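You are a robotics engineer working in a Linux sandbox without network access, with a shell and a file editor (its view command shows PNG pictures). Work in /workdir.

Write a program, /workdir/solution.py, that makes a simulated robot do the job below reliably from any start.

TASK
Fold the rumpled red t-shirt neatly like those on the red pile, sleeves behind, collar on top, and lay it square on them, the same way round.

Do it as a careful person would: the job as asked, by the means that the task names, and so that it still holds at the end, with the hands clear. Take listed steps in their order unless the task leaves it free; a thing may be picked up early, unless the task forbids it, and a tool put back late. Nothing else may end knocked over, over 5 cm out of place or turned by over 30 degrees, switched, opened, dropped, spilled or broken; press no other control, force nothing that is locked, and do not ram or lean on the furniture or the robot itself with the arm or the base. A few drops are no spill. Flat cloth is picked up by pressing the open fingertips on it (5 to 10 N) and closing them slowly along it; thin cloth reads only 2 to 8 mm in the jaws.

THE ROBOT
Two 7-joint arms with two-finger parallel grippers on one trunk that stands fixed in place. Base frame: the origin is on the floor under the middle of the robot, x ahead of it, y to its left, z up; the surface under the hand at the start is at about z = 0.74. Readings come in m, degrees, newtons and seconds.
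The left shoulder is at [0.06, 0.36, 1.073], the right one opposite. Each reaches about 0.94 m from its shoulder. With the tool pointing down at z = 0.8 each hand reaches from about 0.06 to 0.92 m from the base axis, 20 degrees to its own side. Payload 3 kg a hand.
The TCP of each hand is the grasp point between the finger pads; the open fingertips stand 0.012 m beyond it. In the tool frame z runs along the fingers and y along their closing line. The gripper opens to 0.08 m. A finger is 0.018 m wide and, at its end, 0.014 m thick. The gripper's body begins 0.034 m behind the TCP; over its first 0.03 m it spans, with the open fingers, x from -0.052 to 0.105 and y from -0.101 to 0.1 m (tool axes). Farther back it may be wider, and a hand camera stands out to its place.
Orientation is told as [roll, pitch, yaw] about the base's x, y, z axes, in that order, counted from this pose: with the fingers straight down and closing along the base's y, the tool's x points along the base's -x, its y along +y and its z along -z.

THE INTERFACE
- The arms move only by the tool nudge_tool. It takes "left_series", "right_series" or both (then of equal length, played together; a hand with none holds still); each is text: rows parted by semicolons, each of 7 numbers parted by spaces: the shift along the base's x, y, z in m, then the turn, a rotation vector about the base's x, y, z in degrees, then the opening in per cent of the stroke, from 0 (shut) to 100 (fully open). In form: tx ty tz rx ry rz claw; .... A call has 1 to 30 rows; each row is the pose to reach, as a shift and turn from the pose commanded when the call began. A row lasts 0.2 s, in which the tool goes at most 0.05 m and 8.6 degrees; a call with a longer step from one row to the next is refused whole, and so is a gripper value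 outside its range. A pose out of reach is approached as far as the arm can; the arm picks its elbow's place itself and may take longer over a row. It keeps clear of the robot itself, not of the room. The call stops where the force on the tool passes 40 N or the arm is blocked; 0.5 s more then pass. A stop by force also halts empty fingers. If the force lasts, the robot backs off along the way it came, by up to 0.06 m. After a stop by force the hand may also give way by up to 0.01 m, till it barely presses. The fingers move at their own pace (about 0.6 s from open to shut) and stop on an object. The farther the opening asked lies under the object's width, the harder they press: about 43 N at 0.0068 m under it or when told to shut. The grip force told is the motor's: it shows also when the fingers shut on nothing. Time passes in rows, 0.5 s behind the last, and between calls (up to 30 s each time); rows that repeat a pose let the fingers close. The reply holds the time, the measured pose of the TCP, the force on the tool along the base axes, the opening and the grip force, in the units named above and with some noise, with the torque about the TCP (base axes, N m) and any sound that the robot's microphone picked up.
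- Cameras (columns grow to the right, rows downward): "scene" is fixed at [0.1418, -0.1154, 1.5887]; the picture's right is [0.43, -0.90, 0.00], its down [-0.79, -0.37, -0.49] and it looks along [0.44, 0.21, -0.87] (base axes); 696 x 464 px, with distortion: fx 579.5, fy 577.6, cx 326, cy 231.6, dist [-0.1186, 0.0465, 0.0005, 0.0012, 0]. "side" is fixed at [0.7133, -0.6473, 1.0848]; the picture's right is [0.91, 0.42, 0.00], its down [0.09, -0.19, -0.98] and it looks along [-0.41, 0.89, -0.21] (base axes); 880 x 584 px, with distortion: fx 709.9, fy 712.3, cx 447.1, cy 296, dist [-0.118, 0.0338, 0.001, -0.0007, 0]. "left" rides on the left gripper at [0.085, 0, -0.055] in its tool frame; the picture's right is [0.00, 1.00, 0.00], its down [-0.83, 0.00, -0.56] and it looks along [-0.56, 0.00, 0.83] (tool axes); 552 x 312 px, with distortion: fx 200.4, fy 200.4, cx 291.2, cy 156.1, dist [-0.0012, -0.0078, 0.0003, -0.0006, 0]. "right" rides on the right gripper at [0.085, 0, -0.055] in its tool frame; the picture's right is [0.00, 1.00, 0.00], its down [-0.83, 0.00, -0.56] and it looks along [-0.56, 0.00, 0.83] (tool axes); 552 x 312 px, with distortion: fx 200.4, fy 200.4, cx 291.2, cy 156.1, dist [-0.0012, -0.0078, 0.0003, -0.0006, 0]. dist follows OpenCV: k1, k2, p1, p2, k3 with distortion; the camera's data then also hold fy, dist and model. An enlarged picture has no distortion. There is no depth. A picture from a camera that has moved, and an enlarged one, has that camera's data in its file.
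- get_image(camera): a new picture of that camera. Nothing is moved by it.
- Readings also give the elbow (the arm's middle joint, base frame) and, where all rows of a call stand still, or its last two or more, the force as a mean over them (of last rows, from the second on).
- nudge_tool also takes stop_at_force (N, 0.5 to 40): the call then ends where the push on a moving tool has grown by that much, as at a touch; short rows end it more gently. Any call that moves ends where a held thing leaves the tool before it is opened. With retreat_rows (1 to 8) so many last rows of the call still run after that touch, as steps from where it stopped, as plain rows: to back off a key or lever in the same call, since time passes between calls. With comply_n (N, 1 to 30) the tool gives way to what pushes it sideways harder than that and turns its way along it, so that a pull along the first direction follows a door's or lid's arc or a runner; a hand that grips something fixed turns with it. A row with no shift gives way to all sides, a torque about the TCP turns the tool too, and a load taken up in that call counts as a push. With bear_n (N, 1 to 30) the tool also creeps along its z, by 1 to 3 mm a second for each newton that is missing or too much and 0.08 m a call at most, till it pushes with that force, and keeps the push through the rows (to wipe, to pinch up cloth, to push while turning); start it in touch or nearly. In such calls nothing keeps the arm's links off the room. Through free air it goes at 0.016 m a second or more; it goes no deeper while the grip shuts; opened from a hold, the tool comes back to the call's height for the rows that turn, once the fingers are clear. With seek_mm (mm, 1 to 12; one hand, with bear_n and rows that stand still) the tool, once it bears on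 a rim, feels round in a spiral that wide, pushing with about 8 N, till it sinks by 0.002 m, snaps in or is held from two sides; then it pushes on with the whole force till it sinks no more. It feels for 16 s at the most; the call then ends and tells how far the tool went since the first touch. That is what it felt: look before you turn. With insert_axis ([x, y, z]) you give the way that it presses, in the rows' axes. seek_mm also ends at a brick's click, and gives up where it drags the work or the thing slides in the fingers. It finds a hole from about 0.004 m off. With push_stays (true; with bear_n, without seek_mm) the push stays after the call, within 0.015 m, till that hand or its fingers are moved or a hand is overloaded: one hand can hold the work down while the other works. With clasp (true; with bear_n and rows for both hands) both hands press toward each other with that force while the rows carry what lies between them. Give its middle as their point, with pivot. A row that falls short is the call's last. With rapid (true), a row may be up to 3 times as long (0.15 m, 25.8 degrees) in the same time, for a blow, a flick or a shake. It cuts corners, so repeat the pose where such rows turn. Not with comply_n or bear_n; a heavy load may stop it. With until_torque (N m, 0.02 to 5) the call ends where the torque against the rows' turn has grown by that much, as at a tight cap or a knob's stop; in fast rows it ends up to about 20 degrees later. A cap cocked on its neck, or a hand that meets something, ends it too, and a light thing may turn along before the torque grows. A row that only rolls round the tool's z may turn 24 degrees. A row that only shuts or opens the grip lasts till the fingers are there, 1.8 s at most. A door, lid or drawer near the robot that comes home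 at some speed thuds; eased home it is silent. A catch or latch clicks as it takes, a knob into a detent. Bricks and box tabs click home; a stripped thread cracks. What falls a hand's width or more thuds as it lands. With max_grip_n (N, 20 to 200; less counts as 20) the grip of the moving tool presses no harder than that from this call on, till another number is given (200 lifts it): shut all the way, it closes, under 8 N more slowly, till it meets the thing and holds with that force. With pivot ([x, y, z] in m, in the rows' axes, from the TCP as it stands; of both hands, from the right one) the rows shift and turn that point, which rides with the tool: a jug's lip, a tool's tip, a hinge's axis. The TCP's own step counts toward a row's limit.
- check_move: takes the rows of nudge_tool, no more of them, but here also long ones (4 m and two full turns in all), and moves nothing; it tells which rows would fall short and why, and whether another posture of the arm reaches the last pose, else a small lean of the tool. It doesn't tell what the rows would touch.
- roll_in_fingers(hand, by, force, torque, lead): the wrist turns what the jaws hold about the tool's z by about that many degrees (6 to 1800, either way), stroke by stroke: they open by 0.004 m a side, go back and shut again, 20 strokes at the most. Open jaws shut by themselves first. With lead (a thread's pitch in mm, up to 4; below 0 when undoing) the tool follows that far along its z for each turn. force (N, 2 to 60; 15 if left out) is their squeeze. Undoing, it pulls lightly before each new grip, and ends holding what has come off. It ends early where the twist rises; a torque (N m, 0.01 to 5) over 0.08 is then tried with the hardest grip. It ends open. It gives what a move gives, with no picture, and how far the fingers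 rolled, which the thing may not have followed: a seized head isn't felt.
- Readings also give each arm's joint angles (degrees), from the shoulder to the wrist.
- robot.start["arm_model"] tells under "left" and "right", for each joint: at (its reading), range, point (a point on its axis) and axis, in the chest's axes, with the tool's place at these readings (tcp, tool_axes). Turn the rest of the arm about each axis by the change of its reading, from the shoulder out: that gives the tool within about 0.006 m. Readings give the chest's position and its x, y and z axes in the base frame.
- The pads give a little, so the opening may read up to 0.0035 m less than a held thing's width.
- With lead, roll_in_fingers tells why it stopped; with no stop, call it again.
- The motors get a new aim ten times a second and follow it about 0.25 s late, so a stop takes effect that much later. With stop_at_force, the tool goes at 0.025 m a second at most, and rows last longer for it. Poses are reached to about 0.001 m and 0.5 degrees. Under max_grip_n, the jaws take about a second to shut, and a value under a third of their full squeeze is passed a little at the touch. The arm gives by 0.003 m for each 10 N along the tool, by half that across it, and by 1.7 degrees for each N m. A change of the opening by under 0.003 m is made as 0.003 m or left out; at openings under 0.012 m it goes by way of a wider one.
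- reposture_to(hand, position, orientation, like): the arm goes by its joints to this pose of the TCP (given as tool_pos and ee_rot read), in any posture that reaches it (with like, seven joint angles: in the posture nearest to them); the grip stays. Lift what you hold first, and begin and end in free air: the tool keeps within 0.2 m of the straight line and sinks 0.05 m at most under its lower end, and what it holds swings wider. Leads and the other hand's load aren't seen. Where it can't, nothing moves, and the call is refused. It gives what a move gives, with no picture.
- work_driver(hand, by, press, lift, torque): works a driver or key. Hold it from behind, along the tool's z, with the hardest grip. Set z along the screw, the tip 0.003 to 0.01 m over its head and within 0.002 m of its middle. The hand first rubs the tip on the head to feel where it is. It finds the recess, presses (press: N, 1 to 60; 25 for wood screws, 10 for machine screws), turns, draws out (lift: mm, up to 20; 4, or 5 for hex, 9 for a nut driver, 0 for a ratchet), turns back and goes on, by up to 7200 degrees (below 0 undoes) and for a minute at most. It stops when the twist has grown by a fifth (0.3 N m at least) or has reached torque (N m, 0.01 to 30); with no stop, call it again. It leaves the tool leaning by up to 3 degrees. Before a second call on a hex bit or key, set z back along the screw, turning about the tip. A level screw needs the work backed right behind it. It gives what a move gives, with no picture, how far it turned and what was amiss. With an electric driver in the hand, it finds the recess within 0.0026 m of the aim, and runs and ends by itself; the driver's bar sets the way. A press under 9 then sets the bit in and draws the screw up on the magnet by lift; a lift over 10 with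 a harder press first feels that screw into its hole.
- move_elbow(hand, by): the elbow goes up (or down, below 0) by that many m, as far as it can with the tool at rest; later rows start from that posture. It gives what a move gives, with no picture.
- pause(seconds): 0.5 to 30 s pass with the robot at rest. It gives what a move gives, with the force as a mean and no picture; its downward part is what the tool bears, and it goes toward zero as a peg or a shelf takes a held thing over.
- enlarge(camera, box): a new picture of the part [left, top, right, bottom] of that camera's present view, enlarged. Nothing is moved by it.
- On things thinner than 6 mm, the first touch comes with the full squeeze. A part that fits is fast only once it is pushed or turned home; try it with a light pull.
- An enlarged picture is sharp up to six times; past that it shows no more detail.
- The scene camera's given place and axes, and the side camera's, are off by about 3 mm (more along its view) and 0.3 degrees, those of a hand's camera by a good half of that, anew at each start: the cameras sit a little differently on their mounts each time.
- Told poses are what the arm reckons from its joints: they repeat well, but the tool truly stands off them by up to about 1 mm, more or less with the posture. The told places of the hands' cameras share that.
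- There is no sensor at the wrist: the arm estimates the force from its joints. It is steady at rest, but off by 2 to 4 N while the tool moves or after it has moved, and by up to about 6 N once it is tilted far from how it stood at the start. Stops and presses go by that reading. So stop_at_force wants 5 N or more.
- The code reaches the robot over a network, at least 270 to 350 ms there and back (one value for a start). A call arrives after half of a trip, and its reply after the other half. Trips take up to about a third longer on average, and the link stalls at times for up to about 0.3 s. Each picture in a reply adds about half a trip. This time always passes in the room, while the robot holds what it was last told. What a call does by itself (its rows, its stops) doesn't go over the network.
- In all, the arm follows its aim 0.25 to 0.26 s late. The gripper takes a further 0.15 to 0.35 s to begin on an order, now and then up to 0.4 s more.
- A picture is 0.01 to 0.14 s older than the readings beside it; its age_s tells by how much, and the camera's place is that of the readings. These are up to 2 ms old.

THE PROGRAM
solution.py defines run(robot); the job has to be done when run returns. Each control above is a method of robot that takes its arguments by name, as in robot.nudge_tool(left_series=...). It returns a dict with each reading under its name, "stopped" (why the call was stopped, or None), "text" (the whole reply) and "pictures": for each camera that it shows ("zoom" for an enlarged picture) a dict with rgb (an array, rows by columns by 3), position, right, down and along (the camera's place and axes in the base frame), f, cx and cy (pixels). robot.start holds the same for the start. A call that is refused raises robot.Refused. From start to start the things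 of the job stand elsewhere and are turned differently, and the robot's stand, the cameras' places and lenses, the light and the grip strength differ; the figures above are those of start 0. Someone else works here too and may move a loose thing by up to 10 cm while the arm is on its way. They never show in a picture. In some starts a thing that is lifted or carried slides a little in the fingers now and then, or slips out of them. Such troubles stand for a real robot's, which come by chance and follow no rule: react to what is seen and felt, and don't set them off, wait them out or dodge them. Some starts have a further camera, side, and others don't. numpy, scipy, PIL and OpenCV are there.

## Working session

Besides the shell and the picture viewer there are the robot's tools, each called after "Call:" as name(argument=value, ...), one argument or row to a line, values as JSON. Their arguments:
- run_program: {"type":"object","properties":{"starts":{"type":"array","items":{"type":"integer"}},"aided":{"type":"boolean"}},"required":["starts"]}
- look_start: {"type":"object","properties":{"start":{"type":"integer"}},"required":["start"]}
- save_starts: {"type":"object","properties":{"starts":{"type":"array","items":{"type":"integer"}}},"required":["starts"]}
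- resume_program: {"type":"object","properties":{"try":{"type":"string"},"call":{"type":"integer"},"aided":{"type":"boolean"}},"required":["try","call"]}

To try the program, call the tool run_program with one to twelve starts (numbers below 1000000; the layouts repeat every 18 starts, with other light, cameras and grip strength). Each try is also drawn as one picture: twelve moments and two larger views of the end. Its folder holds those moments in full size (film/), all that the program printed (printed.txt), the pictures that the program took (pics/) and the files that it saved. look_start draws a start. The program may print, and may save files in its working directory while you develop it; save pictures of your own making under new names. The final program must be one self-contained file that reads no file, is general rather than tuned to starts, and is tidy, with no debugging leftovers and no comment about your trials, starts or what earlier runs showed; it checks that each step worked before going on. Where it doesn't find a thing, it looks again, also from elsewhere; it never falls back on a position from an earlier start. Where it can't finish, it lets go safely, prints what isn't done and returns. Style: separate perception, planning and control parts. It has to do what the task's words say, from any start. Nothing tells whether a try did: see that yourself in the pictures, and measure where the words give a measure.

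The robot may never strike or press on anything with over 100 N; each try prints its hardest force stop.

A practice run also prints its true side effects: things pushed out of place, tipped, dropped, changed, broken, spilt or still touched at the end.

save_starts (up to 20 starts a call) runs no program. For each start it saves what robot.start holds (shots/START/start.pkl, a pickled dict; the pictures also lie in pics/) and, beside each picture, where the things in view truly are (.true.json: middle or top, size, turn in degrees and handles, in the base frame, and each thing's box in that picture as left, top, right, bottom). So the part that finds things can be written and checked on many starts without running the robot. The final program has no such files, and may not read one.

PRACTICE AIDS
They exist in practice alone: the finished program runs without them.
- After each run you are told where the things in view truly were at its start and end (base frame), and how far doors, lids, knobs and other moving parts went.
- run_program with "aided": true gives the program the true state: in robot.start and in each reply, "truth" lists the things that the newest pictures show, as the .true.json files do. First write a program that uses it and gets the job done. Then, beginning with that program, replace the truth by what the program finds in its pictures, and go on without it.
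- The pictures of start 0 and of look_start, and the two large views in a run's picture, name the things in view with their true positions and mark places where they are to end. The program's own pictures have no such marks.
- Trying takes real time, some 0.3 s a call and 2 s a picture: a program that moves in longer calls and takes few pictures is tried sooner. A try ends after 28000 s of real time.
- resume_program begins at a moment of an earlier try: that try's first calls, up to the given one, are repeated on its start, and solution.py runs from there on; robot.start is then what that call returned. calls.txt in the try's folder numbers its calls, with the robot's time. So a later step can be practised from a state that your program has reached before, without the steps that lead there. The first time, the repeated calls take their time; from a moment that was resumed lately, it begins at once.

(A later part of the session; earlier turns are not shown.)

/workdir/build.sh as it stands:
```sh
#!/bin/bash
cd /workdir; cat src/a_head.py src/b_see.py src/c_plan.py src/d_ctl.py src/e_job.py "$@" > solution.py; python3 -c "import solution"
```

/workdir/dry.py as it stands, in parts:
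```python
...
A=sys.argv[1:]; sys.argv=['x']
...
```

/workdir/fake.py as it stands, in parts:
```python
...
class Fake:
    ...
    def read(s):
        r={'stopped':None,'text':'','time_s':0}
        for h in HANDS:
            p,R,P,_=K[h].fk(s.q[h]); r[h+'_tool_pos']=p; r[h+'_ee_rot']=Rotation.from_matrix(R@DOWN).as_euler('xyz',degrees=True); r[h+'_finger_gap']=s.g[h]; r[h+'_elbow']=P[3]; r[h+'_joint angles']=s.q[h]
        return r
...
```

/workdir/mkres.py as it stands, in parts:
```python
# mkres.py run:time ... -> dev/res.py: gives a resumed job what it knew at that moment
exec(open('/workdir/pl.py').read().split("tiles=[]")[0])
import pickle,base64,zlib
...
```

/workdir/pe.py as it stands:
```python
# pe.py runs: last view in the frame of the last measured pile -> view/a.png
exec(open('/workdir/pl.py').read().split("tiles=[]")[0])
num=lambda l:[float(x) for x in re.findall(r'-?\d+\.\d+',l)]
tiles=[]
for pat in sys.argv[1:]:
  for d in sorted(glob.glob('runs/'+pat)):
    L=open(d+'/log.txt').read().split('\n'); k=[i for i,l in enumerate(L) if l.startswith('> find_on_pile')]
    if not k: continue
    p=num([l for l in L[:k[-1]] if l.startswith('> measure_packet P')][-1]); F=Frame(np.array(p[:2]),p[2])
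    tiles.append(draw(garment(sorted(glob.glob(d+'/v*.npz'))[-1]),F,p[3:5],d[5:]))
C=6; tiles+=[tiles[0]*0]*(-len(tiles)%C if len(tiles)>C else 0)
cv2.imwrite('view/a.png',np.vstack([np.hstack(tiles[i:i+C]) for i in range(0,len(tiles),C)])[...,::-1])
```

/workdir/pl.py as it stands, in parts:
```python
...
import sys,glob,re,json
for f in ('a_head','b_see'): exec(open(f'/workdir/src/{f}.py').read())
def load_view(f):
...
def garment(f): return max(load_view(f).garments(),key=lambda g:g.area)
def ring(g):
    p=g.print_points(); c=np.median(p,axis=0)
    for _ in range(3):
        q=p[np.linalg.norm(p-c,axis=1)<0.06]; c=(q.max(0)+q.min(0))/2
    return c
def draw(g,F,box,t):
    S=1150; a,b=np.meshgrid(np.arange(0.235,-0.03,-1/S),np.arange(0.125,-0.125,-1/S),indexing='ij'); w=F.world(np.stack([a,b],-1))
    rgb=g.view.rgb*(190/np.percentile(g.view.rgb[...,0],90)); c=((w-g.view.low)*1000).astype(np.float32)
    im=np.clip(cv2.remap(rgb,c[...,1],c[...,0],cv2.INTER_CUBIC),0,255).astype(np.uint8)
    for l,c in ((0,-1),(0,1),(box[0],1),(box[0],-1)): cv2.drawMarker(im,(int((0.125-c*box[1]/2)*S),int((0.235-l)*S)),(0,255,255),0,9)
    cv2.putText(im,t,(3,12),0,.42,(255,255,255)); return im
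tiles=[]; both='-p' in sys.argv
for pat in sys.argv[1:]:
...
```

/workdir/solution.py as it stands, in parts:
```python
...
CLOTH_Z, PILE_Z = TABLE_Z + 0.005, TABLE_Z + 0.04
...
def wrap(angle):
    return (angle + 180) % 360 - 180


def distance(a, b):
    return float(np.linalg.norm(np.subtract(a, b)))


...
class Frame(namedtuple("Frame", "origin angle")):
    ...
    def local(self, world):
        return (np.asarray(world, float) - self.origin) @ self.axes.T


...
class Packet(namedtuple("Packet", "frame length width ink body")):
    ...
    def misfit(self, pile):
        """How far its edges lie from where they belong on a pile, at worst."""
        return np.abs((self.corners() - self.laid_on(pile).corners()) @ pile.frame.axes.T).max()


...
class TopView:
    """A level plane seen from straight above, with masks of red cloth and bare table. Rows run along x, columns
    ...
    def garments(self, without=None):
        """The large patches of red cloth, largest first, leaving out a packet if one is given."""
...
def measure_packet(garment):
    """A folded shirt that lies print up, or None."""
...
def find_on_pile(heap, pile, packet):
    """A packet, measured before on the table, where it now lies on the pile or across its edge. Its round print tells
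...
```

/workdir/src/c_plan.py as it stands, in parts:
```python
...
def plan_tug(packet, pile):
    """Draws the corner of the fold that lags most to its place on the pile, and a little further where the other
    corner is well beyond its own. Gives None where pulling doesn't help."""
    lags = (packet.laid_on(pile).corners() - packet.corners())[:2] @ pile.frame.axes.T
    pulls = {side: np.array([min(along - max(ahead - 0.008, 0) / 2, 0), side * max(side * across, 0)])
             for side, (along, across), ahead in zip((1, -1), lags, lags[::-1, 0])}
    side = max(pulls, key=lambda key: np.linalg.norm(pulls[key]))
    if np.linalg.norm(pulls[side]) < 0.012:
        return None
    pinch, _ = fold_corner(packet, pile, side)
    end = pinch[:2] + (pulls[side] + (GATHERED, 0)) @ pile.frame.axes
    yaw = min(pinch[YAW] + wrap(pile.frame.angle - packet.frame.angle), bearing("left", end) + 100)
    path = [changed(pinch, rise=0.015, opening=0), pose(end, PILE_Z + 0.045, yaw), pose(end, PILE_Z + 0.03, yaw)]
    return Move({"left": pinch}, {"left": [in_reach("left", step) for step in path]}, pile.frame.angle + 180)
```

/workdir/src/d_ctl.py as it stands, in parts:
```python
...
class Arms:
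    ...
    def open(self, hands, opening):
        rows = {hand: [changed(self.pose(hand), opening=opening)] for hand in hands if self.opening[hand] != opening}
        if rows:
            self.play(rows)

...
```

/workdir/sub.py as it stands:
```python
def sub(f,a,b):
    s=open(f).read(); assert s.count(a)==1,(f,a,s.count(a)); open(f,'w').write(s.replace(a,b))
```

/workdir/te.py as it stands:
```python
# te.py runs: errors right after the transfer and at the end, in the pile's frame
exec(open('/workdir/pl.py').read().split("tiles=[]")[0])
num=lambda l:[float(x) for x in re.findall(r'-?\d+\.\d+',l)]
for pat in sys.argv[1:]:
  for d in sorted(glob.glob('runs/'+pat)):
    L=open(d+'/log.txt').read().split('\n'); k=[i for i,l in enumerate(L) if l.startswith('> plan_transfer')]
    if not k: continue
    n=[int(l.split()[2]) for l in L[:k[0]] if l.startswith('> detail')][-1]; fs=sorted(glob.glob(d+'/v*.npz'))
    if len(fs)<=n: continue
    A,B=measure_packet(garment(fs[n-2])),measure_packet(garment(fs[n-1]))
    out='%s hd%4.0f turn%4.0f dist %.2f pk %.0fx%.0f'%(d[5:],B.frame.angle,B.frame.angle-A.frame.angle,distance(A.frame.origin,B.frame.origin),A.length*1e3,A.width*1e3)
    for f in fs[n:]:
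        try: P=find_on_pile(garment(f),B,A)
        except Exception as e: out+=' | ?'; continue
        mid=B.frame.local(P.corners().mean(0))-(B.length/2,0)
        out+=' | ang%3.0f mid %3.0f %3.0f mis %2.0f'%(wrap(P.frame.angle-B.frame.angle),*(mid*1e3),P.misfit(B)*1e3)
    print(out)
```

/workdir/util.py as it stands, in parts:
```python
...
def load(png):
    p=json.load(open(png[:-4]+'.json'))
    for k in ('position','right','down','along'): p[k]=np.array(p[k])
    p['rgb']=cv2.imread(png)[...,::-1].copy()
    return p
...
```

```bash
cd /workdir && python3 te.py '036_*' '039_*' '043_*'; python3 pl.py '036_*' '043_*' | cut -c1-150; python3 pe.py '043_start387' '043_start379' '043_start385'; python3 -c "
import cv2; im=cv2.imread('view/a.png'); cv2.imwrite('view/a.png',cv2.resize(im,None,fx=1.6,fy=1.6,interpolation=cv2.INTER_CUBIC))"
```

```text
036_start342 hd   1 turn  47 dist 0.37 pk 178x178 | ang  5 mid  -0   8 mis 16
036_start343 hd  18 turn  69 dist 0.38 pk 190x175 | ang  5 mid  -5   4 mis 13
036_start344 hd -24 turn  26 dist 0.42 pk 200x186 | ang  6 mid  -5   5 mis 16
036_start345 hd  -0 turn  41 dist 0.45 pk 198x182 | ang  2 mid   5  -2 mis  9
036_start346 hd -37 turn  11 dist 0.46 pk 180x181 | ang -3 mid   3 -10 mis 14
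036_start348 hd  31 turn  73 dist 0.36 pk 199x183 | ang  7 mid -13   2 mis 25
036_start349 hd  16 turn  52 dist 0.43 pk 171x182 | ang 11 mid  12  13 mis 40 | ang  3 mid  -4   5 mis 10
036_start351 hd  30 turn  76 dist 0.36 pk 192x172 | ang  7 mid   7   6 mis 18 | ang -2 mid  -8  -5 mis 11
036_start352 hd  -6 turn  39 dist 0.43 pk 192x184 | ang  5 mid  -3   3 mis 12
036_start355 hd  27 turn  72 dist 0.34 pk 179x190 | ang  4 mid   3  13 mis 20 | ang  4 mid -11   4 mis 13
036_start357 hd -10 turn  35 dist 0.46 pk 198x179 | ang  1 mid  -4   3 mis  6
036_start358 hd  10 turn  54 dist 0.36 pk 192x179 | ang -2 mid  -2  -1 mis  5
039_start360 hd   0 turn  41 dist 0.37 pk 197x179 | ang -4 mid   5  -1 mis 11
039_start361 hd  18 turn  64 dist 0.36 pk 184x180 | ang  5 mid  -5  -5 mis 14 | ang  3 mid  -5  -5 mis 10 | ang  4 mid  -6  -7 mis 13 | ang  5 mid  -6  -6 mis 14 | ang  3 mid  -6  -7 mis 12 | ang  3 mid  -6  -6 mis 11 | ang  3 mid  -6  -6 mis 11 | ang  4 mid  -5  -7 mis 13 | ang  3 mid  -5  -6 mis 11 | ang  5 mid  -6  -6 mis 14 | ang  3 mid  -6  -7 mis 12 | ang  3 mid  -6  -7 mis 12 | ang  5 mid  -6  -6 mis 14 | ang  3 mid  -6  -7 mis 12 | ang  3 mid  -6  -7 mis 12 | ang  4 mid  -6  -6 mis 13
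039_start362 hd -24 turn  18 dist 0.43 pk 180x183 | ang  3 mid  -8   2 mis  9
039_start363 hd  -0 turn  42 dist 0.46 pk 172x176 | ang -5 mid  -7  -1 mis 10
039_start364 hd -38 turn   4 dist 0.49 pk 197x178 | ang  0 mid  -8   5 mis  8
039_start365 hd -23 turn  22 dist 0.46 pk 189x175 | ang  7 mid  -1  -6 mis 18 | ang-26 mid 252 -284 mis 335 | ang  6 mid  -1  -7 mis 18 | ang  5 mid  -7   6 mis 15
039_start366 hd  31 turn  75 dist 0.34 pk 194x178 | ang -6 mid  -9  -2 mis 19
039_start368 hd  10 turn  51 dist 0.42 pk 200x177 | ang  3 mid   1   5 mis 10
039_start371 hd -11 turn  38 dist 0.42 pk 183x183 | ang  2 mid  56 -49 mis 62 | ang  2 mid  -5   8 mis 11
039_start372 hd  -5 turn  35 dist 0.45 pk 196x175 | ang -1 mid  -4  -1 mis  5
039_start374 hd   7 turn  49 dist 0.42 pk 203x180 | ang -1 mid  -2  -0 mis  4
039_start376 hd  11 turn  58 dist 0.34 pk 177x182 | ang -9 mid  -8 -13 mis 28
043_start379 hd  18 turn  66 dist 0.36 pk 191x178 | ang  4 mid  -1   5 mis 12
043_start383 hd -23 turn  27 dist 0.46 pk 191x171 | ang  1 mid  -2   3 mis  5
043_start384 hd  31 turn  76 dist 0.35 pk 190x171 | ang -5 mid  -3  -7 mis 15
043_start385 hd  16 turn  45 dist 0.44 pk 166x173 | ang  8 mid  -8  10 mis 22 | ang  6 mid -17   2 mis 15
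043_start386 hd  10 turn  61 dist 0.39 pk 175x176 | ang -8 mid  -9  -5 mis 18 | ang -1 mid -19   8 mis 15
043_start387 hd  29 turn  74 dist 0.36 pk 184x183 | ang  6 mid  -1   8 mis 18
043_start389 hd -12 turn  38 dist 0.44 pk 200x162 | ang  1 mid  -5   4 mis  6
043_start390 hd  -5 turn  44 dist 0.45 pk 191x180 | ang -2 mid  -5   1 mis  8
043_start391 hd  27 turn  77 dist 0.35 pk 187x171 | ang  3 mid   1   6 mis 11
043_start392 hd   7 turn  55 dist 0.40 pk 178x184 | ang  5 mid   3   6 mis 17
043_start394 hd  10 turn  56 dist 0.34 pk 190x190 | ang  4 mid  -3   2 mis 10
043_start395 hd -21 turn  24 dist 0.42 pk 179x186 | ang -1 mid  -6  -4 mis  5
036_start342 hd   1 turn  47 pk 178x178 ring0  56   5 ring1  59   8 | L   6  15 R  -3  -1 fold  -1 top  10
036_start343 hd  18 turn  69 pk 190x175 ring0  58   7 ring1  52   7 | L  -1   9 R   6   2 fold   5 top   0
036_start344 hd -24 turn  26 pk 200x186 ring0  65   6 ring1  56   8 | L   5  14 R  10   3 fold  12 top  10
036_start345 hd  -0 turn  41 pk 198x182 ring0  65  -1 ring1  67  -5 | L   2   3 R  15  12 fold   2 top  12
036_start346 hd -37 turn  11 pk 180x181 ring0  57  -5 ring1  63 -14 | L   0   1 R  13  16 fold  -2 top  16
036_start348 hd  31 turn  73 pk 199x183 ring0  63  10 ring1  48  14 | L   2  14 R  -3  -4 fold   9 top   4
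036_start349 hd  16 turn  52 pk 171x182 ring0  61   7 ring1  67  10 | L  10  12 R   1   0 fold  -1 top  10
036_start351 hd  30 turn  76 pk 192x172 ring0  59  10 ring1  50   6 | L  -2  -1 R   1  12 fold   0 top   0
036_start352 hd  -6 turn  39 pk 192x184 ring0  51   5 ring1  52   4 | L   2  11 R   8   6 fold   7 top   2
036_start355 hd  27 turn  72 pk 179x190 ring0  59  -4 ring1  55  -2 | L   7  16 R   9   2 fold   5 top   8
036_start357 hd -10 turn  35 pk 198x179 ring0  62   4 ring1  53   6 | L   4   2 R   5   4 fold  10 top  -1
036_start358 hd  10 turn  54 pk 192x179 ring0  60   7 ring1  59   7 | L   9   0 R   2   5 fold  -2 top  16
043_start379 hd  18 turn  66 pk 191x178 ring0  61  10 ring1  57  13 | L   5  10 R   4  -3 fold   3 top  14
043_start383 hd -23 turn  27 pk 191x171 ring0  58   0 ring1  51   1 | L  -3   4 R  -1  -5 fold   3 top   3
043_start384 hd  31 turn  76 pk 190x171 ring0  55   5 ring1  53   3 | L  -2   1 R  -0  11 fold   1 top   2
043_start385 hd  16 turn  45 pk 166x173 ring0  60  16 ring1  56  13 | L  -1  11 R   6  10 fold   4 top   2
043_start386 hd  10 turn  61 pk 175x176 ring0  58   1 ring1  45   8 | L   5   8 R   2   8 fold   7 top  -4
043_start387 hd  29 turn  74 pk 184x183 ring0  62   4 ring1  66   9 | L   7  23 R   4   1 fold   1 top  18
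043_start389 hd -12 turn  38 pk 200x162 ring0  70  14 ring1  61  18 | L   2   1 R  -2   2 fold   7 top   3
043_start390 hd  -5 turn  44 pk 191x180 ring0  60  -2 ring1  52  -1 | L   4  -3 R   4   4 fold   4 top  -2
043_start391 hd  27 turn  77 pk 187x171 ring0  54   3 ring1  54   7 | L   1   7 R   1  -6 fold   1 top   8
043_start392 hd   7 turn  55 pk 178x184 ring0  56   1 ring1  64   3 | L   5  15 R  11  -2 fold   1 top  16
043_start394 hd  10 turn  56 pk 190x190 ring0  57   3 ring1  52   2 | L   7  12 R  13   7 fold   4 top   6
043_start395 hd -21 turn  24 pk 179x186 ring0  56  -1 ring1  54  -2 | L   4  -0 R  12  10 fold   2 top  10
```

View /workdir/view/a.png

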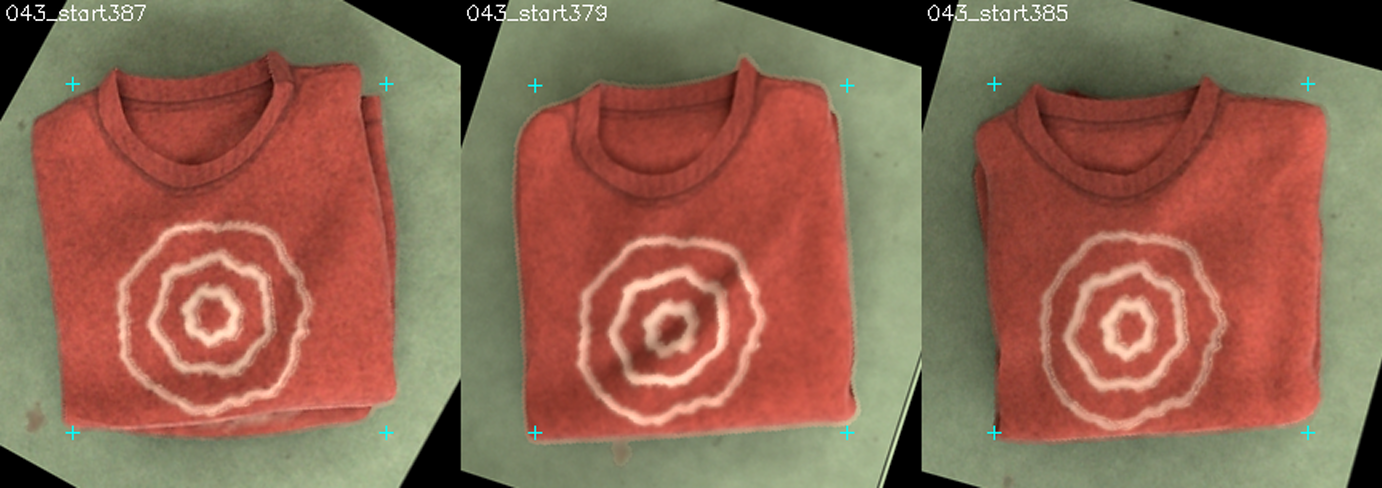

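```bash
cd /workdir && cp -r src src_043 && python3 - <<'E'
exec(open('sub.py').read())
import inspect
print(inspect.signature(sub))
E
cat sub.py; ls runs/043_start387/pics | tail -24; cat runs/043_start387/pics/$(ls runs/043_start387/pics | grep zoom.json | tail -1); cat runs/043_start387/printed.txt; tail -5 runs/043_start387/calls.txt | cut -c1-200; ls runs/043_start387/film
```

```text
(f, a, b)
def sub(f,a,b):
    s=open(f).read(); assert s.count(a)==1,(f,a,s.count(a)); open(f,'w').write(s.replace(a,b))
136_right.json
136_right.png
137_left.json
137_left.png
138_zoom.json
138_zoom.png
142_scene.json
142_scene.png
143_left.json
143_left.png
144_right.json
144_right.png
145_zoom.json
145_zoom.png
148_scene.json
148_scene.png
157_scene.json
157_scene.png
158_left.json
158_left.png
159_right.json
159_right.png
160_zoom.json
160_zoom.png
{"position": [0.6479, 0.4412, 1.1901], "right": [1.0, -0.0011, 0.0052], "down": [-0.0028, -0.9449, 0.3272], "along": [0.0044, -0.3272, -0.9449], "f": 388.3, "cx": 272.1, "cy": 304.9, "age_s": 0.095}The shirt lies folded on the pile.
132 278.4 s get_image
133 279.1 s get_image
134 279.6 s get_image
135 280.2 s enlarge
136 283.1 s reposture_to
00_0s.png
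01_15s.png
02_34s.png
03_61s.png
04_77s.png
05_102s.png
06_122s.png
07_149s.png
08_170s.png
09_199s.png
10_241s.png
11_283s.png
```

```bash
cd /workdir && python3 - <<'E'
exec(open('sub.py').read())
sub('src/c_plan.py','np.linalg.norm(pulls[side]) < 0.012','np.linalg.norm(pulls[side]) < 0.008')
E
cat > ev.py <<'E'
# ev.py runs: end state of clean-build runs from their saved zoom pictures -> view/a.png
import sys,glob,json
from PIL import Image
for f in ('a_head','b_see'): exec(open(f'/workdir/src/{f}.py').read())
src=open('/workdir/pl.py').read(); exec(src[src.index('def ring'):src.index('tiles=[]')])
def pic(f):
    p=json.load(open(f[:-4]+'.json')); p['rgb']=np.array(Image.open(f).convert('RGB')); return p
def mid(p,z):
    h,w=p['rgb'].shape[:2]; r=np.array(p['along'])+np.array(p['right'])*(w/2-p['cx'])/p['f']+np.array(p['down'])*(h/2-p['cy'])/p['f']
    return (np.array(p['position'])+r*(z-p['position'][2])/r[2])[:2]
def gar(p,z):
    c=mid(p,z); return TopView([p],z,c-0.2,c+0.2).garments()[0]
tiles=[]; both='-p' in sys.argv
for pat in sys.argv[1:]:
  for d in sorted(glob.glob('runs/'+pat)):
    P=[pic(f) for f in sorted(glob.glob(d+'/pics/*_zoom.png'),key=lambda f:int(f.split('/')[-1].split('_')[0]))]
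    last=mid(P[-1],PILE_Z); far=[i for i,p in enumerate(P) if distance(mid(p,PILE_Z),last)>0.13]
    k=far[-1]
    if k+2>=len(P): print(d,'no transfer'); continue
    pk,pile,end=gar(P[k],CLOTH_Z),gar(P[k+1],PILE_Z-0.005),gar(P[-1],PILE_Z+0.012); A,B=measure_packet(pk),measure_packet(pile)
    E=find_on_pile(end,B,A); loc=B.frame.local(end.outline)
    side=lambda a,s:(s*loc[np.abs(loc[:,0]-a)<0.012,1]).max()-B.width/2
    print('%s looks %2d/%d pile %.0fx%.0f hd %3.0f pk %.0fx%.0f | ang %3.0f mis %2.0f | over L %3.0f %3.0f R %3.0f %3.0f fold %3.0f top %3.0f'%(d[5:],len(P),len(P)-k-2,B.length*1e3,B.width*1e3,B.frame.angle,A.length*1e3,A.width*1e3,wrap(E.frame.angle-B.frame.angle),E.misfit(B)*1e3,*(1e3*np.array([side(0.03,1),side(0.15,1),side(0.03,-1),side(0.15,-1),-loc[:,0].min(),loc[:,0].max()-B.length]))))
    if both: tiles.append(draw(pk,A.frame,(B.length,B.width),d[5:]))
    tiles.append(draw(end,B.frame,(B.length,B.width),d[5:]))
C=6; tiles+=[tiles[0]*0]*(-len(tiles)%C if len(tiles)>C else 0)
cv2.imwrite('view/a.png',np.vstack([np.hstack(tiles[i:i+C]) for i in range(0,len(tiles),C)])[...,::-1])
E
python3 ev.py '043_*'; ./build.sh dev/dbg.py; python3 dry.py 036_start349 | tail -5; ./build.sh; awk 'length>120' solution.py; python3 -m pyflakes solution.py 2>&1 | head; grep -n "open(\|log(\|savez" solution.py; md5sum solution.py
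```

```text
043_start379 looks  9/1 pile 189x169 hd  18 pk 191x178 | ang   4 mis 12 | over L   5  11 R   4  -3 fold   4 top  13
043_start383 looks 11/1 pile 187x168 hd -23 pk 191x171 | ang   1 mis  5 | over L  -3   4 R  -2  -5 fold   3 top   3
043_start384 looks  9/1 pile 190x170 hd  31 pk 190x171 | ang  -5 mis 15 | over L  -2   1 R  -0  11 fold   1 top   2
043_start385 looks 10/2 pile 189x170 hd  16 pk 164x173 | ang   6 mis 13 | over L  -1  11 R   6  10 fold   4 top   2
043_start386 looks 10/2 pile 187x168 hd  10 pk 175x176 | ang  -2 mis 17 | over L   5   8 R   2   8 fold   7 top  -4
043_start387 looks 10/1 pile 189x169 hd  29 pk 184x183 | ang   7 mis 21 | over L   8  23 R   4   1 fold   1 top  17
043_start389 looks 12/1 pile 188x169 hd -11 pk 200x163 | ang   0 mis  5 | over L   3   0 R  -2   2 fold   8 top   3
043_start390 looks  9/1 pile 188x169 hd  -5 pk 191x180 | ang  -3 mis 10 | over L   3  -3 R   3   3 fold   4 top  -2
043_start391 looks  9/1 pile 188x169 hd  27 pk 187x171 | ang   5 mis 15 | over L   1   8 R   2  -6 fold   1 top   9
043_start392 looks 10/1 pile 190x171 hd   7 pk 178x184 | ang   6 mis 19 | over L   5  15 R  11  -2 fold   2 top  17
043_start394 looks  9/1 pile 189x170 hd  10 pk 190x190 | ang   2 mis  6 | over L   7  12 R  13   7 fold   4 top   6
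043_start395 looks  9/1 pile 188x169 hd -20 pk 179x186 | ang  -2 mis  7 | over L   5  -1 R  11  10 fold   2 top   9
> plan_half_fold M[{l:(0.526 0.086 0.762 -139.744 -8.362 -13.337 42.000), r:(0.472 -0.040 0.762 60.256 9.107 6
> plan_transfer M[{l:(0.662 0.004 0.767 53.787 8.668 -6.347 42.000)} {l:l[(0.662 0.004 0.767 53.787 8.668 -6.3
> plan_tug M[{l:(0.751 0.309 0.807 -63.454 9.610 4.801 42.000)} {l:l[(0.751 0.309 0.822 -63.454 9.610 4.801 0.
The shirt lies folded on the pile.
  !all     gap 0.160 HH ey 0.39 ty 0.54 err 0.000 lim 23 l7 low 0.011
python3.13: No module named pyflakes
165:        hue = np.log(cv2.GaussianBlur(rgb, (0, 0), 1.0) + 1)
263:        shade = ndimage.gaussian_filter(np.log(shade + 5), (2.0, 0.7), mode=("wrap", "nearest"))
928:    def open(self, hands, opening):
982:                self.open([hand], RELEASE_OPENING)
1024:                self.arms.open([hand], 100)
1097:        self.arms.open(pinches, PINCH_OPENING)
883219e8aa8162a941da2fbb44dce6d4  solution.py
```

Call:
run_program(
  starts=[396,397,398,399,400,401,402,403,404,405,406,407],
  aided=false,
)

```text
start 396: the program ran to its end; ended at 284 s after 149 calls; force stops 0; side effects: none; picture: runs/044_start396/film.png
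truly, at the start (base frame, m): red t-shirt middle [0.508, -0.003, 0.756], its own corners (two of the hem, then the upper outer ends) [[0.432, -0.048, 0.742], [0.603, -0.127, 0.752], [0.59, -0.022, 0.749], [0.538, 0.106, 0.741]], the middle of its top edge [0.59, -0.052, 0.747], 36% lying open; folded red t-shirt middle [0.607, 0.269, 0.77], turned -88.0 degrees; folded red t-shirt middle [0.613, 0.274, 0.75], turned -90.0 degrees; red clamp bar middle [0.522, -0.497, 0.758], turned 0.0 degrees; bar rest middle [0.522, -0.525, 0.746], turned -90.0 degrees; cork strip middle [0.522, -0.553, 0.755], turned 0.0 degrees
truly, at the end (base frame, m): red t-shirt middle [0.592, 0.267, 0.793], its own corners (two of the hem, then the upper outer ends) [[0.672, 0.28, 0.789], [0.665, 0.236, 0.791], [0.616, 0.296, 0.793], [0.612, 0.255, 0.792]], the middle of its top edge [0.686, 0.266, 0.786], 27% lying open; folded red t-shirt middle [0.606, 0.269, 0.77], turned -88.0 degrees
The shirt lies folded on the pile.

start 397: the program ran to its end; ended at 321 s after 164 calls; force stops 0; side effects: none; picture: runs/044_start397/film.png
truly, at the start (base frame, m): red t-shirt middle [0.604, 0.049, 0.756], its own corners (two of the hem, then the upper outer ends) [[0.549, -0.022, 0.742], [0.738, -0.031, 0.752], [0.688, 0.061, 0.749], [0.591, 0.16, 0.741]], the middle of its top edge [0.698, 0.033, 0.747], 36% lying open; folded red t-shirt middle [0.585, 0.383, 0.77], turned -72.0 degrees; folded red t-shirt middle [0.588, 0.394, 0.75], turned -74.0 degrees; red clamp bar middle [0.522, -0.447, 0.758], turned 0.0 degrees; bar rest middle [0.522, -0.475, 0.746], turned -90.0 degrees; cork strip middle [0.522, -0.503, 0.755], turned 0.0 degrees
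truly, at the end (base frame, m): red t-shirt middle [0.579, 0.383, 0.792], its own corners (two of the hem, then the upper outer ends) [[0.662, 0.436, 0.788], [0.668, 0.373, 0.796], [0.579, 0.408, 0.804], [0.55, 0.412, 0.792]], the middle of its top edge [0.671, 0.401, 0.788], 28% lying open; folded red t-shirt middle [0.579, 0.387, 0.77], turned -71.0 degrees; red clamp bar middle [0.522, -0.447, 0.758], turned 0.0 degrees; folded red t-shirt middle [0.588, 0.394, 0.75], turned -74.0 degrees
The shirt lies folded on the pile.

start 398: the program ran to its end; ended at 257 s after 132 calls; force stops 0; side effects: none; picture: runs/044_start398/film.png
truly, at the start (base frame, m): red t-shirt middle [0.566, -0.026, 0.756], its own corners (two of the hem, then the upper outer ends) [[0.521, -0.102, 0.742], [0.709, -0.089, 0.752], [0.648, -0.003, 0.749], [0.54, 0.083, 0.741]], the middle of its top edge [0.662, -0.03, 0.747], 36% lying open; folded red t-shirt middle [0.608, 0.283, 0.77], turned -114.0 degrees; folded red t-shirt middle [0.611, 0.285, 0.75], turned -116.0 degrees; red clamp bar middle [0.522, -0.497, 0.758], turned 0.0 degrees; bar rest middle [0.522, -0.525, 0.746], turned -90.0 degrees; cork strip middle [0.522, -0.553, 0.755], turned 0.0 degrees
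truly, at the end (base frame, m): red t-shirt middle [0.603, 0.282, 0.794], its own corners (two of the hem, then the upper outer ends) [[0.688, 0.268, 0.802], [0.664, 0.205, 0.792], [0.572, 0.236, 0.791], [0.61, 0.325, 0.79]], the middle of its top edge [0.689, 0.258, 0.804], 30% lying open; folded red t-shirt middle [0.608, 0.283, 0.77], turned -114.0 degrees
The shirt lies folded on the pile.

start 399: the program ran to its end; ended at 454 s after 221 calls; force stops 0; side effects: none; picture: runs/044_start399/film.png
truly, at the start (base frame, m): red t-shirt middle [0.498, -0.024, 0.756], its own corners (two of the hem, then the upper outer ends) [[0.416, -0.06, 0.742], [0.577, -0.159, 0.752], [0.577, -0.053, 0.749], [0.54, 0.08, 0.741]], the middle of its top edge [0.573, -0.083, 0.747], 36% lying open; folded red t-shirt middle [0.416, 0.387, 0.77], turned -91.0 degrees; folded red t-shirt middle [0.422, 0.392, 0.75], turned -93.0 degrees; red clamp bar middle [0.472, -0.447, 0.758], turned 0.0 degrees; bar rest middle [0.472, -0.475, 0.746], turned -90.0 degrees
truly, at the end (base frame, m): red t-shirt middle [0.411, 0.386, 0.794], its own corners (two of the hem, then the upper outer ends) [[0.494, 0.415, 0.788], [0.49, 0.356, 0.789], [0.439, 0.404, 0.799], [0.406, 0.432, 0.79]], the middle of its top edge [0.503, 0.393, 0.787], 26% lying open; folded red t-shirt middle [0.414, 0.389, 0.77], turned -91.0 degrees; folded red t-shirt middle [0.422, 0.392, 0.75], turned -93.0 degrees; red clamp bar middle [0.472, -0.447, 0.758], turned 0.0 degrees; bar rest middle [0.472, -0.475, 0.746], turned -90.0 degrees; cork strip middle [0.472, -0.503, 0.755], turned 0.0 degrees
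The shirt lies folded on the pile.

start 400: the program ran to its end; ended at 307 s after 152 calls; force stops 0; side effects: none; picture: runs/044_start400/film.png
truly, at the start (base frame, m): red t-shirt middle [0.505, 0.09, 0.756], its own corners (two of the hem, then the upper outer ends) [[0.42, 0.062, 0.742], [0.571, -0.052, 0.752], [0.581, 0.053, 0.749], [0.557, 0.189, 0.741]], the middle of its top edge [0.574, 0.024, 0.747], 36% lying open; folded red t-shirt middle [0.507, 0.34, 0.77], turned -127.0 degrees; folded red t-shirt middle [0.507, 0.344, 0.75], turned -130.0 degrees; red clamp bar middle [0.472, -0.397, 0.758], turned 0.0 degrees; bar rest middle [0.472, -0.425, 0.746], turned -90.0 degrees; cork strip middle [0.472, -0.453, 0.755], turned 0.0 degrees
truly, at the end (base frame, m): red t-shirt middle [0.498, 0.339, 0.795], its own corners (two of the hem, then the upper outer ends) [[0.594, 0.295, 0.796], [0.552, 0.249, 0.794], [0.475, 0.348, 0.796], [0.505, 0.387, 0.788]], the middle of its top edge [0.565, 0.28, 0.791], 30% lying open; folded red t-shirt middle [0.506, 0.34, 0.77], turned -127.0 degrees; red clamp bar middle [0.472, -0.397, 0.758], turned 0.0 degrees; folded red t-shirt middle [0.507, 0.344, 0.75], turned -130.0 degrees; cork strip middle [0.472, -0.453, 0.755], turned 0.0 degrees; bar rest middle [0.472, -0.425, 0.746], turned -90.0 degrees
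The shirt lies folded on the pile.

start 401: the program ran to its end; ended at 229 s after 119 calls; force stops 0; side effects: none; picture: runs/044_start401/film.png
truly, at the start (base frame, m): red t-shirt middle [0.579, 0.05, 0.756], its own corners (two of the hem, then the upper outer ends) [[0.513, -0.01, 0.742], [0.697, -0.052, 0.752], [0.663, 0.048, 0.749], [0.585, 0.162, 0.741]], the middle of its top edge [0.669, 0.019, 0.747], 36% lying open; folded red t-shirt middle [0.489, 0.354, 0.77], turned -112.0 degrees; folded red t-shirt middle [0.492, 0.356, 0.75], turned -115.0 degrees; red clamp bar middle [0.522, -0.447, 0.758], turned 0.0 degrees; bar rest middle [0.522, -0.475, 0.746], turned -90.0 degrees; cork strip middle [0.522, -0.503, 0.755], turned 0.0 degrees
truly, at the end (base frame, m): red t-shirt middle [0.479, 0.353, 0.793], its own corners (two of the hem, then the upper outer ends) [[0.562, 0.352, 0.791], [0.525, 0.284, 0.789], [0.502, 0.36, 0.798], [0.467, 0.334, 0.786]], the middle of its top edge [0.568, 0.31, 0.782], 28% lying open; folded red t-shirt middle [0.489, 0.354, 0.77], turned -112.0 degrees; folded red t-shirt middle [0.492, 0.356, 0.75], turned -115.0 degrees; red clamp bar middle [0.522, -0.447, 0.758], turned 0.0 degrees
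The shirt lies folded on the pile.

start 402: the program ran to its end; ended at 248 s after 124 calls; force stops 0; side effects: none; picture: runs/044_start402/film.png
truly, at the start (base frame, m): red t-shirt middle [0.509, -0.001, 0.756], its own corners (two of the hem, then the upper outer ends) [[0.451, -0.069, 0.742], [0.639, -0.089, 0.752], [0.593, 0.006, 0.749], [0.503, 0.11, 0.741]], the middle of its top edge [0.602, -0.022, 0.747], 37% lying open; folded red t-shirt middle [0.554, 0.351, 0.77], turned -59.0 degrees; folded red t-shirt middle [0.554, 0.357, 0.75], turned -61.0 degrees; red clamp bar middle [0.472, -0.447, 0.758], turned 0.0 degrees; bar rest middle [0.472, -0.475, 0.746], turned -90.0 degrees; cork strip middle [0.472, -0.503, 0.755], turned 0.0 degrees
truly, at the end (base frame, m): red t-shirt middle [0.545, 0.349, 0.793], its own corners (two of the hem, then the upper outer ends) [[0.587, 0.422, 0.791], [0.628, 0.368, 0.79], [0.555, 0.39, 0.791], [0.537, 0.355, 0.785]], the middle of its top edge [0.636, 0.391, 0.783], 29% lying open; folded red t-shirt middle [0.545, 0.354, 0.77], turned -57.0 degrees; red clamp bar middle [0.472, -0.447, 0.758], turned 0.0 degrees; folded red t-shirt middle [0.554, 0.357, 0.75], turned -61.0 degrees; bar rest middle [0.472, -0.475, 0.746], turned -90.0 degrees
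The shirt lies folded on the pile.

start 403: the program ran to its end; ended at 447 s after 222 calls; force stops 1, the hardest at 40 N; side effects: none; picture: runs/044_start403/film.png
truly, at the start (base frame, m): red t-shirt middle [0.682, 0.0, 0.756], its own corners (two of the hem, then the upper outer ends) [[0.611, -0.052, 0.742], [0.79, -0.113, 0.752], [0.766, -0.01, 0.749], [0.7, 0.111, 0.741]], the middle of its top edge [0.769, -0.04, 0.747], 36% lying open; red clamp bar middle [0.672, -0.447, 0.758], turned 0.0 degrees; folded red t-shirt middle [0.777, 0.395, 0.77], turned -74.0 degrees; folded red t-shirt middle [0.781, 0.405, 0.75], turned -76.0 degrees; bar rest middle [0.672, -0.475, 0.746], turned -90.0 degrees; cork strip middle [0.672, -0.503, 0.755], turned 0.0 degrees
truly, at the end (base frame, m): red t-shirt middle [0.761, 0.375, 0.782], its own corners (two of the hem, then the upper outer ends) [[0.854, 0.508, 0.789], [0.841, 0.347, 0.777], [0.805, 0.368, 0.786], [0.747, 0.372, 0.785]], the middle of its top edge [0.857, 0.364, 0.785], 32% lying open
Letting go to look again: a move was stopped: stopped in row 3 (left hand): the force on the tool passed its limit at 40 N (the readings are from after the stop); the commanded pose is now the measured one.
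Not done: the shirt lies 0.062 m off the pile's edges.

start 404: the program ran to its end; ended at 262 s after 136 calls; force stops 0; side effects: none; picture: runs/044_start404/film.png
truly, at the start (base frame, m): red t-shirt middle [0.543, 0.038, 0.756], its own corners (two of the hem, then the upper outer ends) [[0.457, 0.015, 0.742], [0.601, -0.107, 0.752], [0.617, -0.003, 0.749], [0.601, 0.134, 0.741]], the middle of its top edge [0.608, -0.031, 0.747], 37% lying open; folded red t-shirt middle [0.467, 0.285, 0.77], turned -79.0 degrees; folded red t-shirt middle [0.472, 0.295, 0.75], turned -82.0 degrees; red clamp bar middle [0.472, -0.447, 0.758], turned 0.0 degrees; bar rest middle [0.472, -0.475, 0.746], turned -90.0 degrees; cork strip middle [0.472, -0.503, 0.755], turned 0.0 degrees
truly, at the end (base frame, m): red t-shirt middle [0.457, 0.285, 0.792], its own corners (two of the hem, then the upper outer ends) [[0.525, 0.33, 0.793], [0.535, 0.252, 0.789], [0.468, 0.325, 0.794], [0.507, 0.262, 0.786]], the middle of its top edge [0.557, 0.311, 0.783], 30% lying open; folded red t-shirt middle [0.467, 0.285, 0.77], turned -79.0 degrees; folded red t-shirt middle [0.472, 0.295, 0.75], turned -82.0 degrees; red clamp bar middle [0.472, -0.447, 0.758], turned 0.0 degrees; bar rest middle [0.472, -0.475, 0.746], turned -90.0 degrees; cork strip middle [0.472, -0.503, 0.755], turned 0.0 degrees
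The shirt lies folded on the pile.

start 405: the program ran to its end; ended at 296 s after 151 calls; force stops 0; side effects: none; picture: runs/044_start405/film.png
truly, at the start (base frame, m): red t-shirt middle [0.552, 0.112, 0.756], its own corners (two of the hem, then the upper outer ends) [[0.492, 0.047, 0.742], [0.679, 0.021, 0.752], [0.637, 0.117, 0.749], [0.549, 0.224, 0.741]], the middle of its top edge [0.645, 0.089, 0.747], 36% lying open; folded red t-shirt middle [0.653, 0.43, 0.77], turned -60.0 degrees; folded red t-shirt middle [0.654, 0.437, 0.75], turned -63.0 degrees; red clamp bar middle [0.572, -0.347, 0.758], turned 0.0 degrees; bar rest middle [0.572, -0.375, 0.746], turned -90.0 degrees; cork strip middle [0.572, -0.403, 0.755], turned 0.0 degrees
truly, at the end (base frame, m): red t-shirt middle [0.642, 0.421, 0.793], its own corners (two of the hem, then the upper outer ends) [[0.709, 0.485, 0.793], [0.726, 0.42, 0.789], [0.661, 0.454, 0.79], [0.638, 0.403, 0.785]], the middle of its top edge [0.718, 0.479, 0.793], 28% lying open; red clamp bar middle [0.572, -0.347, 0.758], turned 0.0 degrees; cork strip middle [0.572, -0.403, 0.755], turned 0.0 degrees; bar rest middle [0.572, -0.375, 0.746], turned -90.0 degrees
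The shirt lies folded on the pile.

start 406: the program ran to its end; ended at 336 s after 185 calls; force stops 1, the hardest at 40 N; side effects: none; picture: runs/044_start406/film.png
truly, at the start (base frame, m): red t-shirt middle [0.568, -0.011, 0.756], its own corners (two of the hem, then the upper outer ends) [[0.495, -0.062, 0.742], [0.673, -0.126, 0.752], [0.651, -0.023, 0.749], [0.588, 0.1, 0.741]], the middle of its top edge [0.653, -0.052, 0.747], 37% lying open; folded red t-shirt middle [0.497, 0.392, 0.77], turned -96.0 degrees; folded red t-shirt middle [0.502, 0.396, 0.75], turned -98.0 degrees; red clamp bar middle [0.572, -0.447, 0.758], turned 0.0 degrees; bar rest middle [0.572, -0.475, 0.746], turned -90.0 degrees; cork strip middle [0.572, -0.503, 0.755], turned 0.0 degrees
truly, at the end (base frame, m): red t-shirt middle [0.484, 0.388, 0.785], its own corners (two of the hem, then the upper outer ends) [[0.577, 0.409, 0.791], [0.579, 0.348, 0.791], [0.49, 0.434, 0.794], [0.518, 0.364, 0.786]], the middle of its top edge [0.567, 0.397, 0.789], 28% lying open; folded red t-shirt middle [0.549, 0.35, 0.77], turned -89.0 degrees; folded red t-shirt middle [0.523, 0.378, 0.75], turned -94.0 degrees; red clamp bar middle [0.572, -0.447, 0.758], turned 0.0 degrees
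Letting go to look again: a move was stopped: stopped in row 4 (left hand): the force on the tool passed its limit at 40 N (the readings are from after the stop); the commanded pose is now the measured one.
Letting go to look again: the left hand holds no cloth.
Letting go to look again: the left hand holds no cloth.
Not done: the shirt lies 0.062 m off the pile's edges.

start 407: the program ran to its end; ended at 259 s after 138 calls; force stops 0; side effects: none; picture: runs/044_start407/film.png
truly, at the start (base frame, m): red t-shirt middle [0.505, 0.039, 0.756], its own corners (two of the hem, then the upper outer ends) [[0.441, -0.023, 0.742], [0.626, -0.06, 0.752], [0.589, 0.039, 0.749], [0.508, 0.151, 0.741]], the middle of its top edge [0.596, 0.01, 0.747], 37% lying open; folded red t-shirt middle [0.489, 0.362, 0.77], turned -101.0 degrees; folded red t-shirt middle [0.493, 0.365, 0.75], turned -103.0 degrees; red clamp bar middle [0.472, -0.497, 0.758], turned 0.0 degrees; bar rest middle [0.472, -0.525, 0.746], turned -90.0 degrees; cork strip middle [0.472, -0.553, 0.755], turned 0.0 degrees
truly, at the end (base frame, m): red t-shirt middle [0.483, 0.364, 0.793], its own corners (two of the hem, then the upper outer ends) [[0.568, 0.386, 0.79], [0.545, 0.324, 0.79], [0.494, 0.39, 0.797], [0.511, 0.341, 0.792]], the middle of its top edge [0.582, 0.353, 0.787], 29% lying open; folded red t-shirt middle [0.487, 0.363, 0.77], turned -100.0 degrees; folded red t-shirt middle [0.493, 0.366, 0.75], turned -103.0 degrees
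The shirt lies folded on the pile.
```

```bash
cd /workdir; python3 ev.py '044_*'; tail -75 runs/044_start403/calls.txt | cut -c1-160 | grep -v get_image | tail -60; ls runs/044_start403/pics | tail -50 | grep png | tr '\n' ' '
```

```text
044_start396 looks 11/2 pile 187x167 hd   0 pk 197x172 | ang  -2 mis 16 | over L   0   5 R   6   9 fold  11 top  -5
044_start397 looks 12/3 pile 189x169 hd  18 pk 182x177 | ang  -1 mis 13 | over L   4   8 R   6   7 fold   2 top   0
044_start398 looks 10/2 pile 187x169 hd -24 pk 190x178 | ang  -1 mis 11 | over L   3  14 R   3  18 fold  -0 top   4
044_start399 looks 15/1 pile 190x170 hd  -0 pk 182x173 | ang   2 mis 17 | over L  -1   0 R  -1   2 fold   2 top   2
044_start400 looks 11/2 pile 189x170 hd -38 pk 181x183 | ang  -7 mis 16 | over L   5   1 R   4  14 fold  -3 top   7
044_start401 looks  9/1 pile 188x170 hd -23 pk 202x180 | ang  -6 mis 19 | over L   4  -3 R   7  15 fold   3 top   6
044_start402 looks  9/1 pile 190x171 hd  31 pk 200x183 | ang   3 mis 10 | over L   6   9 R   6   6 fold   8 top   3
044_start403 looks 15/5 pile 191x171 hd  16 pk 182x199 | ang  17 mis 60 | over L  28  36 R   0   8 fold  19 top   8
044_start404 looks 10/1 pile 188x169 hd  10 pk 205x182 | ang   1 mis  3 | over L   5  11 R   5  12 fold   7 top   9
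044_start405 looks 11/2 pile 187x168 hd  29 pk 193x171 | ang   4 mis 20 | over L  -3   4 R   5   8 fold  11 top  -2
044_start406 looks 13/5 pile 186x168 hd  -6 pk 191x171 | ang -20 mis 67 | over L -15   6 R   9  32 fold  -5 top  52
044_start407 looks 10/1 pile 190x171 hd -12 pk 179x178 | ang   9 mis 19 | over L   5  15 R  12   1 fold   4 top  10
148 316.6 s nudge_tool
149 319.0 s nudge_tool
150 324.1 s reposture_to
151 326.1 s nudge_tool
155 328.0 s enlarge
156 330.7 s reposture_to
157 332.4 s nudge_tool
159 334.5 s nudge_tool
160 340.7 s nudge_tool
161 343.7 s nudge_tool
162 346.1 s nudge_tool
163 348.3 s reposture_to
164 350.5 s nudge_tool
168 352.4 s enlarge
169 355.9 s reposture_to
170 357.7 s nudge_tool
172 359.9 s nudge_tool
173 361.0 s move_elbow
174 362.1 s move_elbow
175 364.4 s nudge_tool
176 365.8 s nudge_tool
177 367.7 s nudge_tool
178 370.3 s reposture_to
179 372.2 s nudge_tool
183 374.1 s enlarge
184 379.9 s reposture_to
185 381.7 s nudge_tool
187 383.7 s nudge_tool
188 385.5 s nudge_tool
189 387.9 s nudge_tool
190 388.9 s nudge_tool
191 390.6 s nudge_tool
192 392.6 s nudge_tool
193 393.6 s nudge_tool
194 396.4 s nudge_tool
195 398.8 s nudge_tool
196 401.2 s nudge_tool
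197 406.4 s reposture_to
198 408.1 s nudge_tool
202 410.1 s enlarge
203 413.1 s reposture_to
204 414.7 s nudge_tool
206 416.7 s nudge_tool
207 418.7 s nudge_tool
208 421.1 s nudge_tool
209 422.1 s nudge_tool
210 424.9 s nudge_tool
211 427.5 s nudge_tool
212 428.7 s nudge_tool
213 431.9 s nudge_tool
214 434.5 s nudge_tool
215 436.9 s nudge_tool
216 438.9 s reposture_to
217 441.1 s nudge_tool
221 442.9 s enlarge
222 446.6 s reposture_to
170_scene.png 179_scene.png 180_left.png 181_right.png 182_zoom.png 185_scene.png 193_scene.png 194_left.png 195_right.png 196_zoom.png 199_scene.png 208_scene.png 209_left.png 210_right.png 211_zoom.png 214_scene.png 228_scene.png 229_left.png 230_right.png 231_zoom.png 234_scene.png 248_scene.png 249_left.png 250_right.png 251_zoom.png 
```

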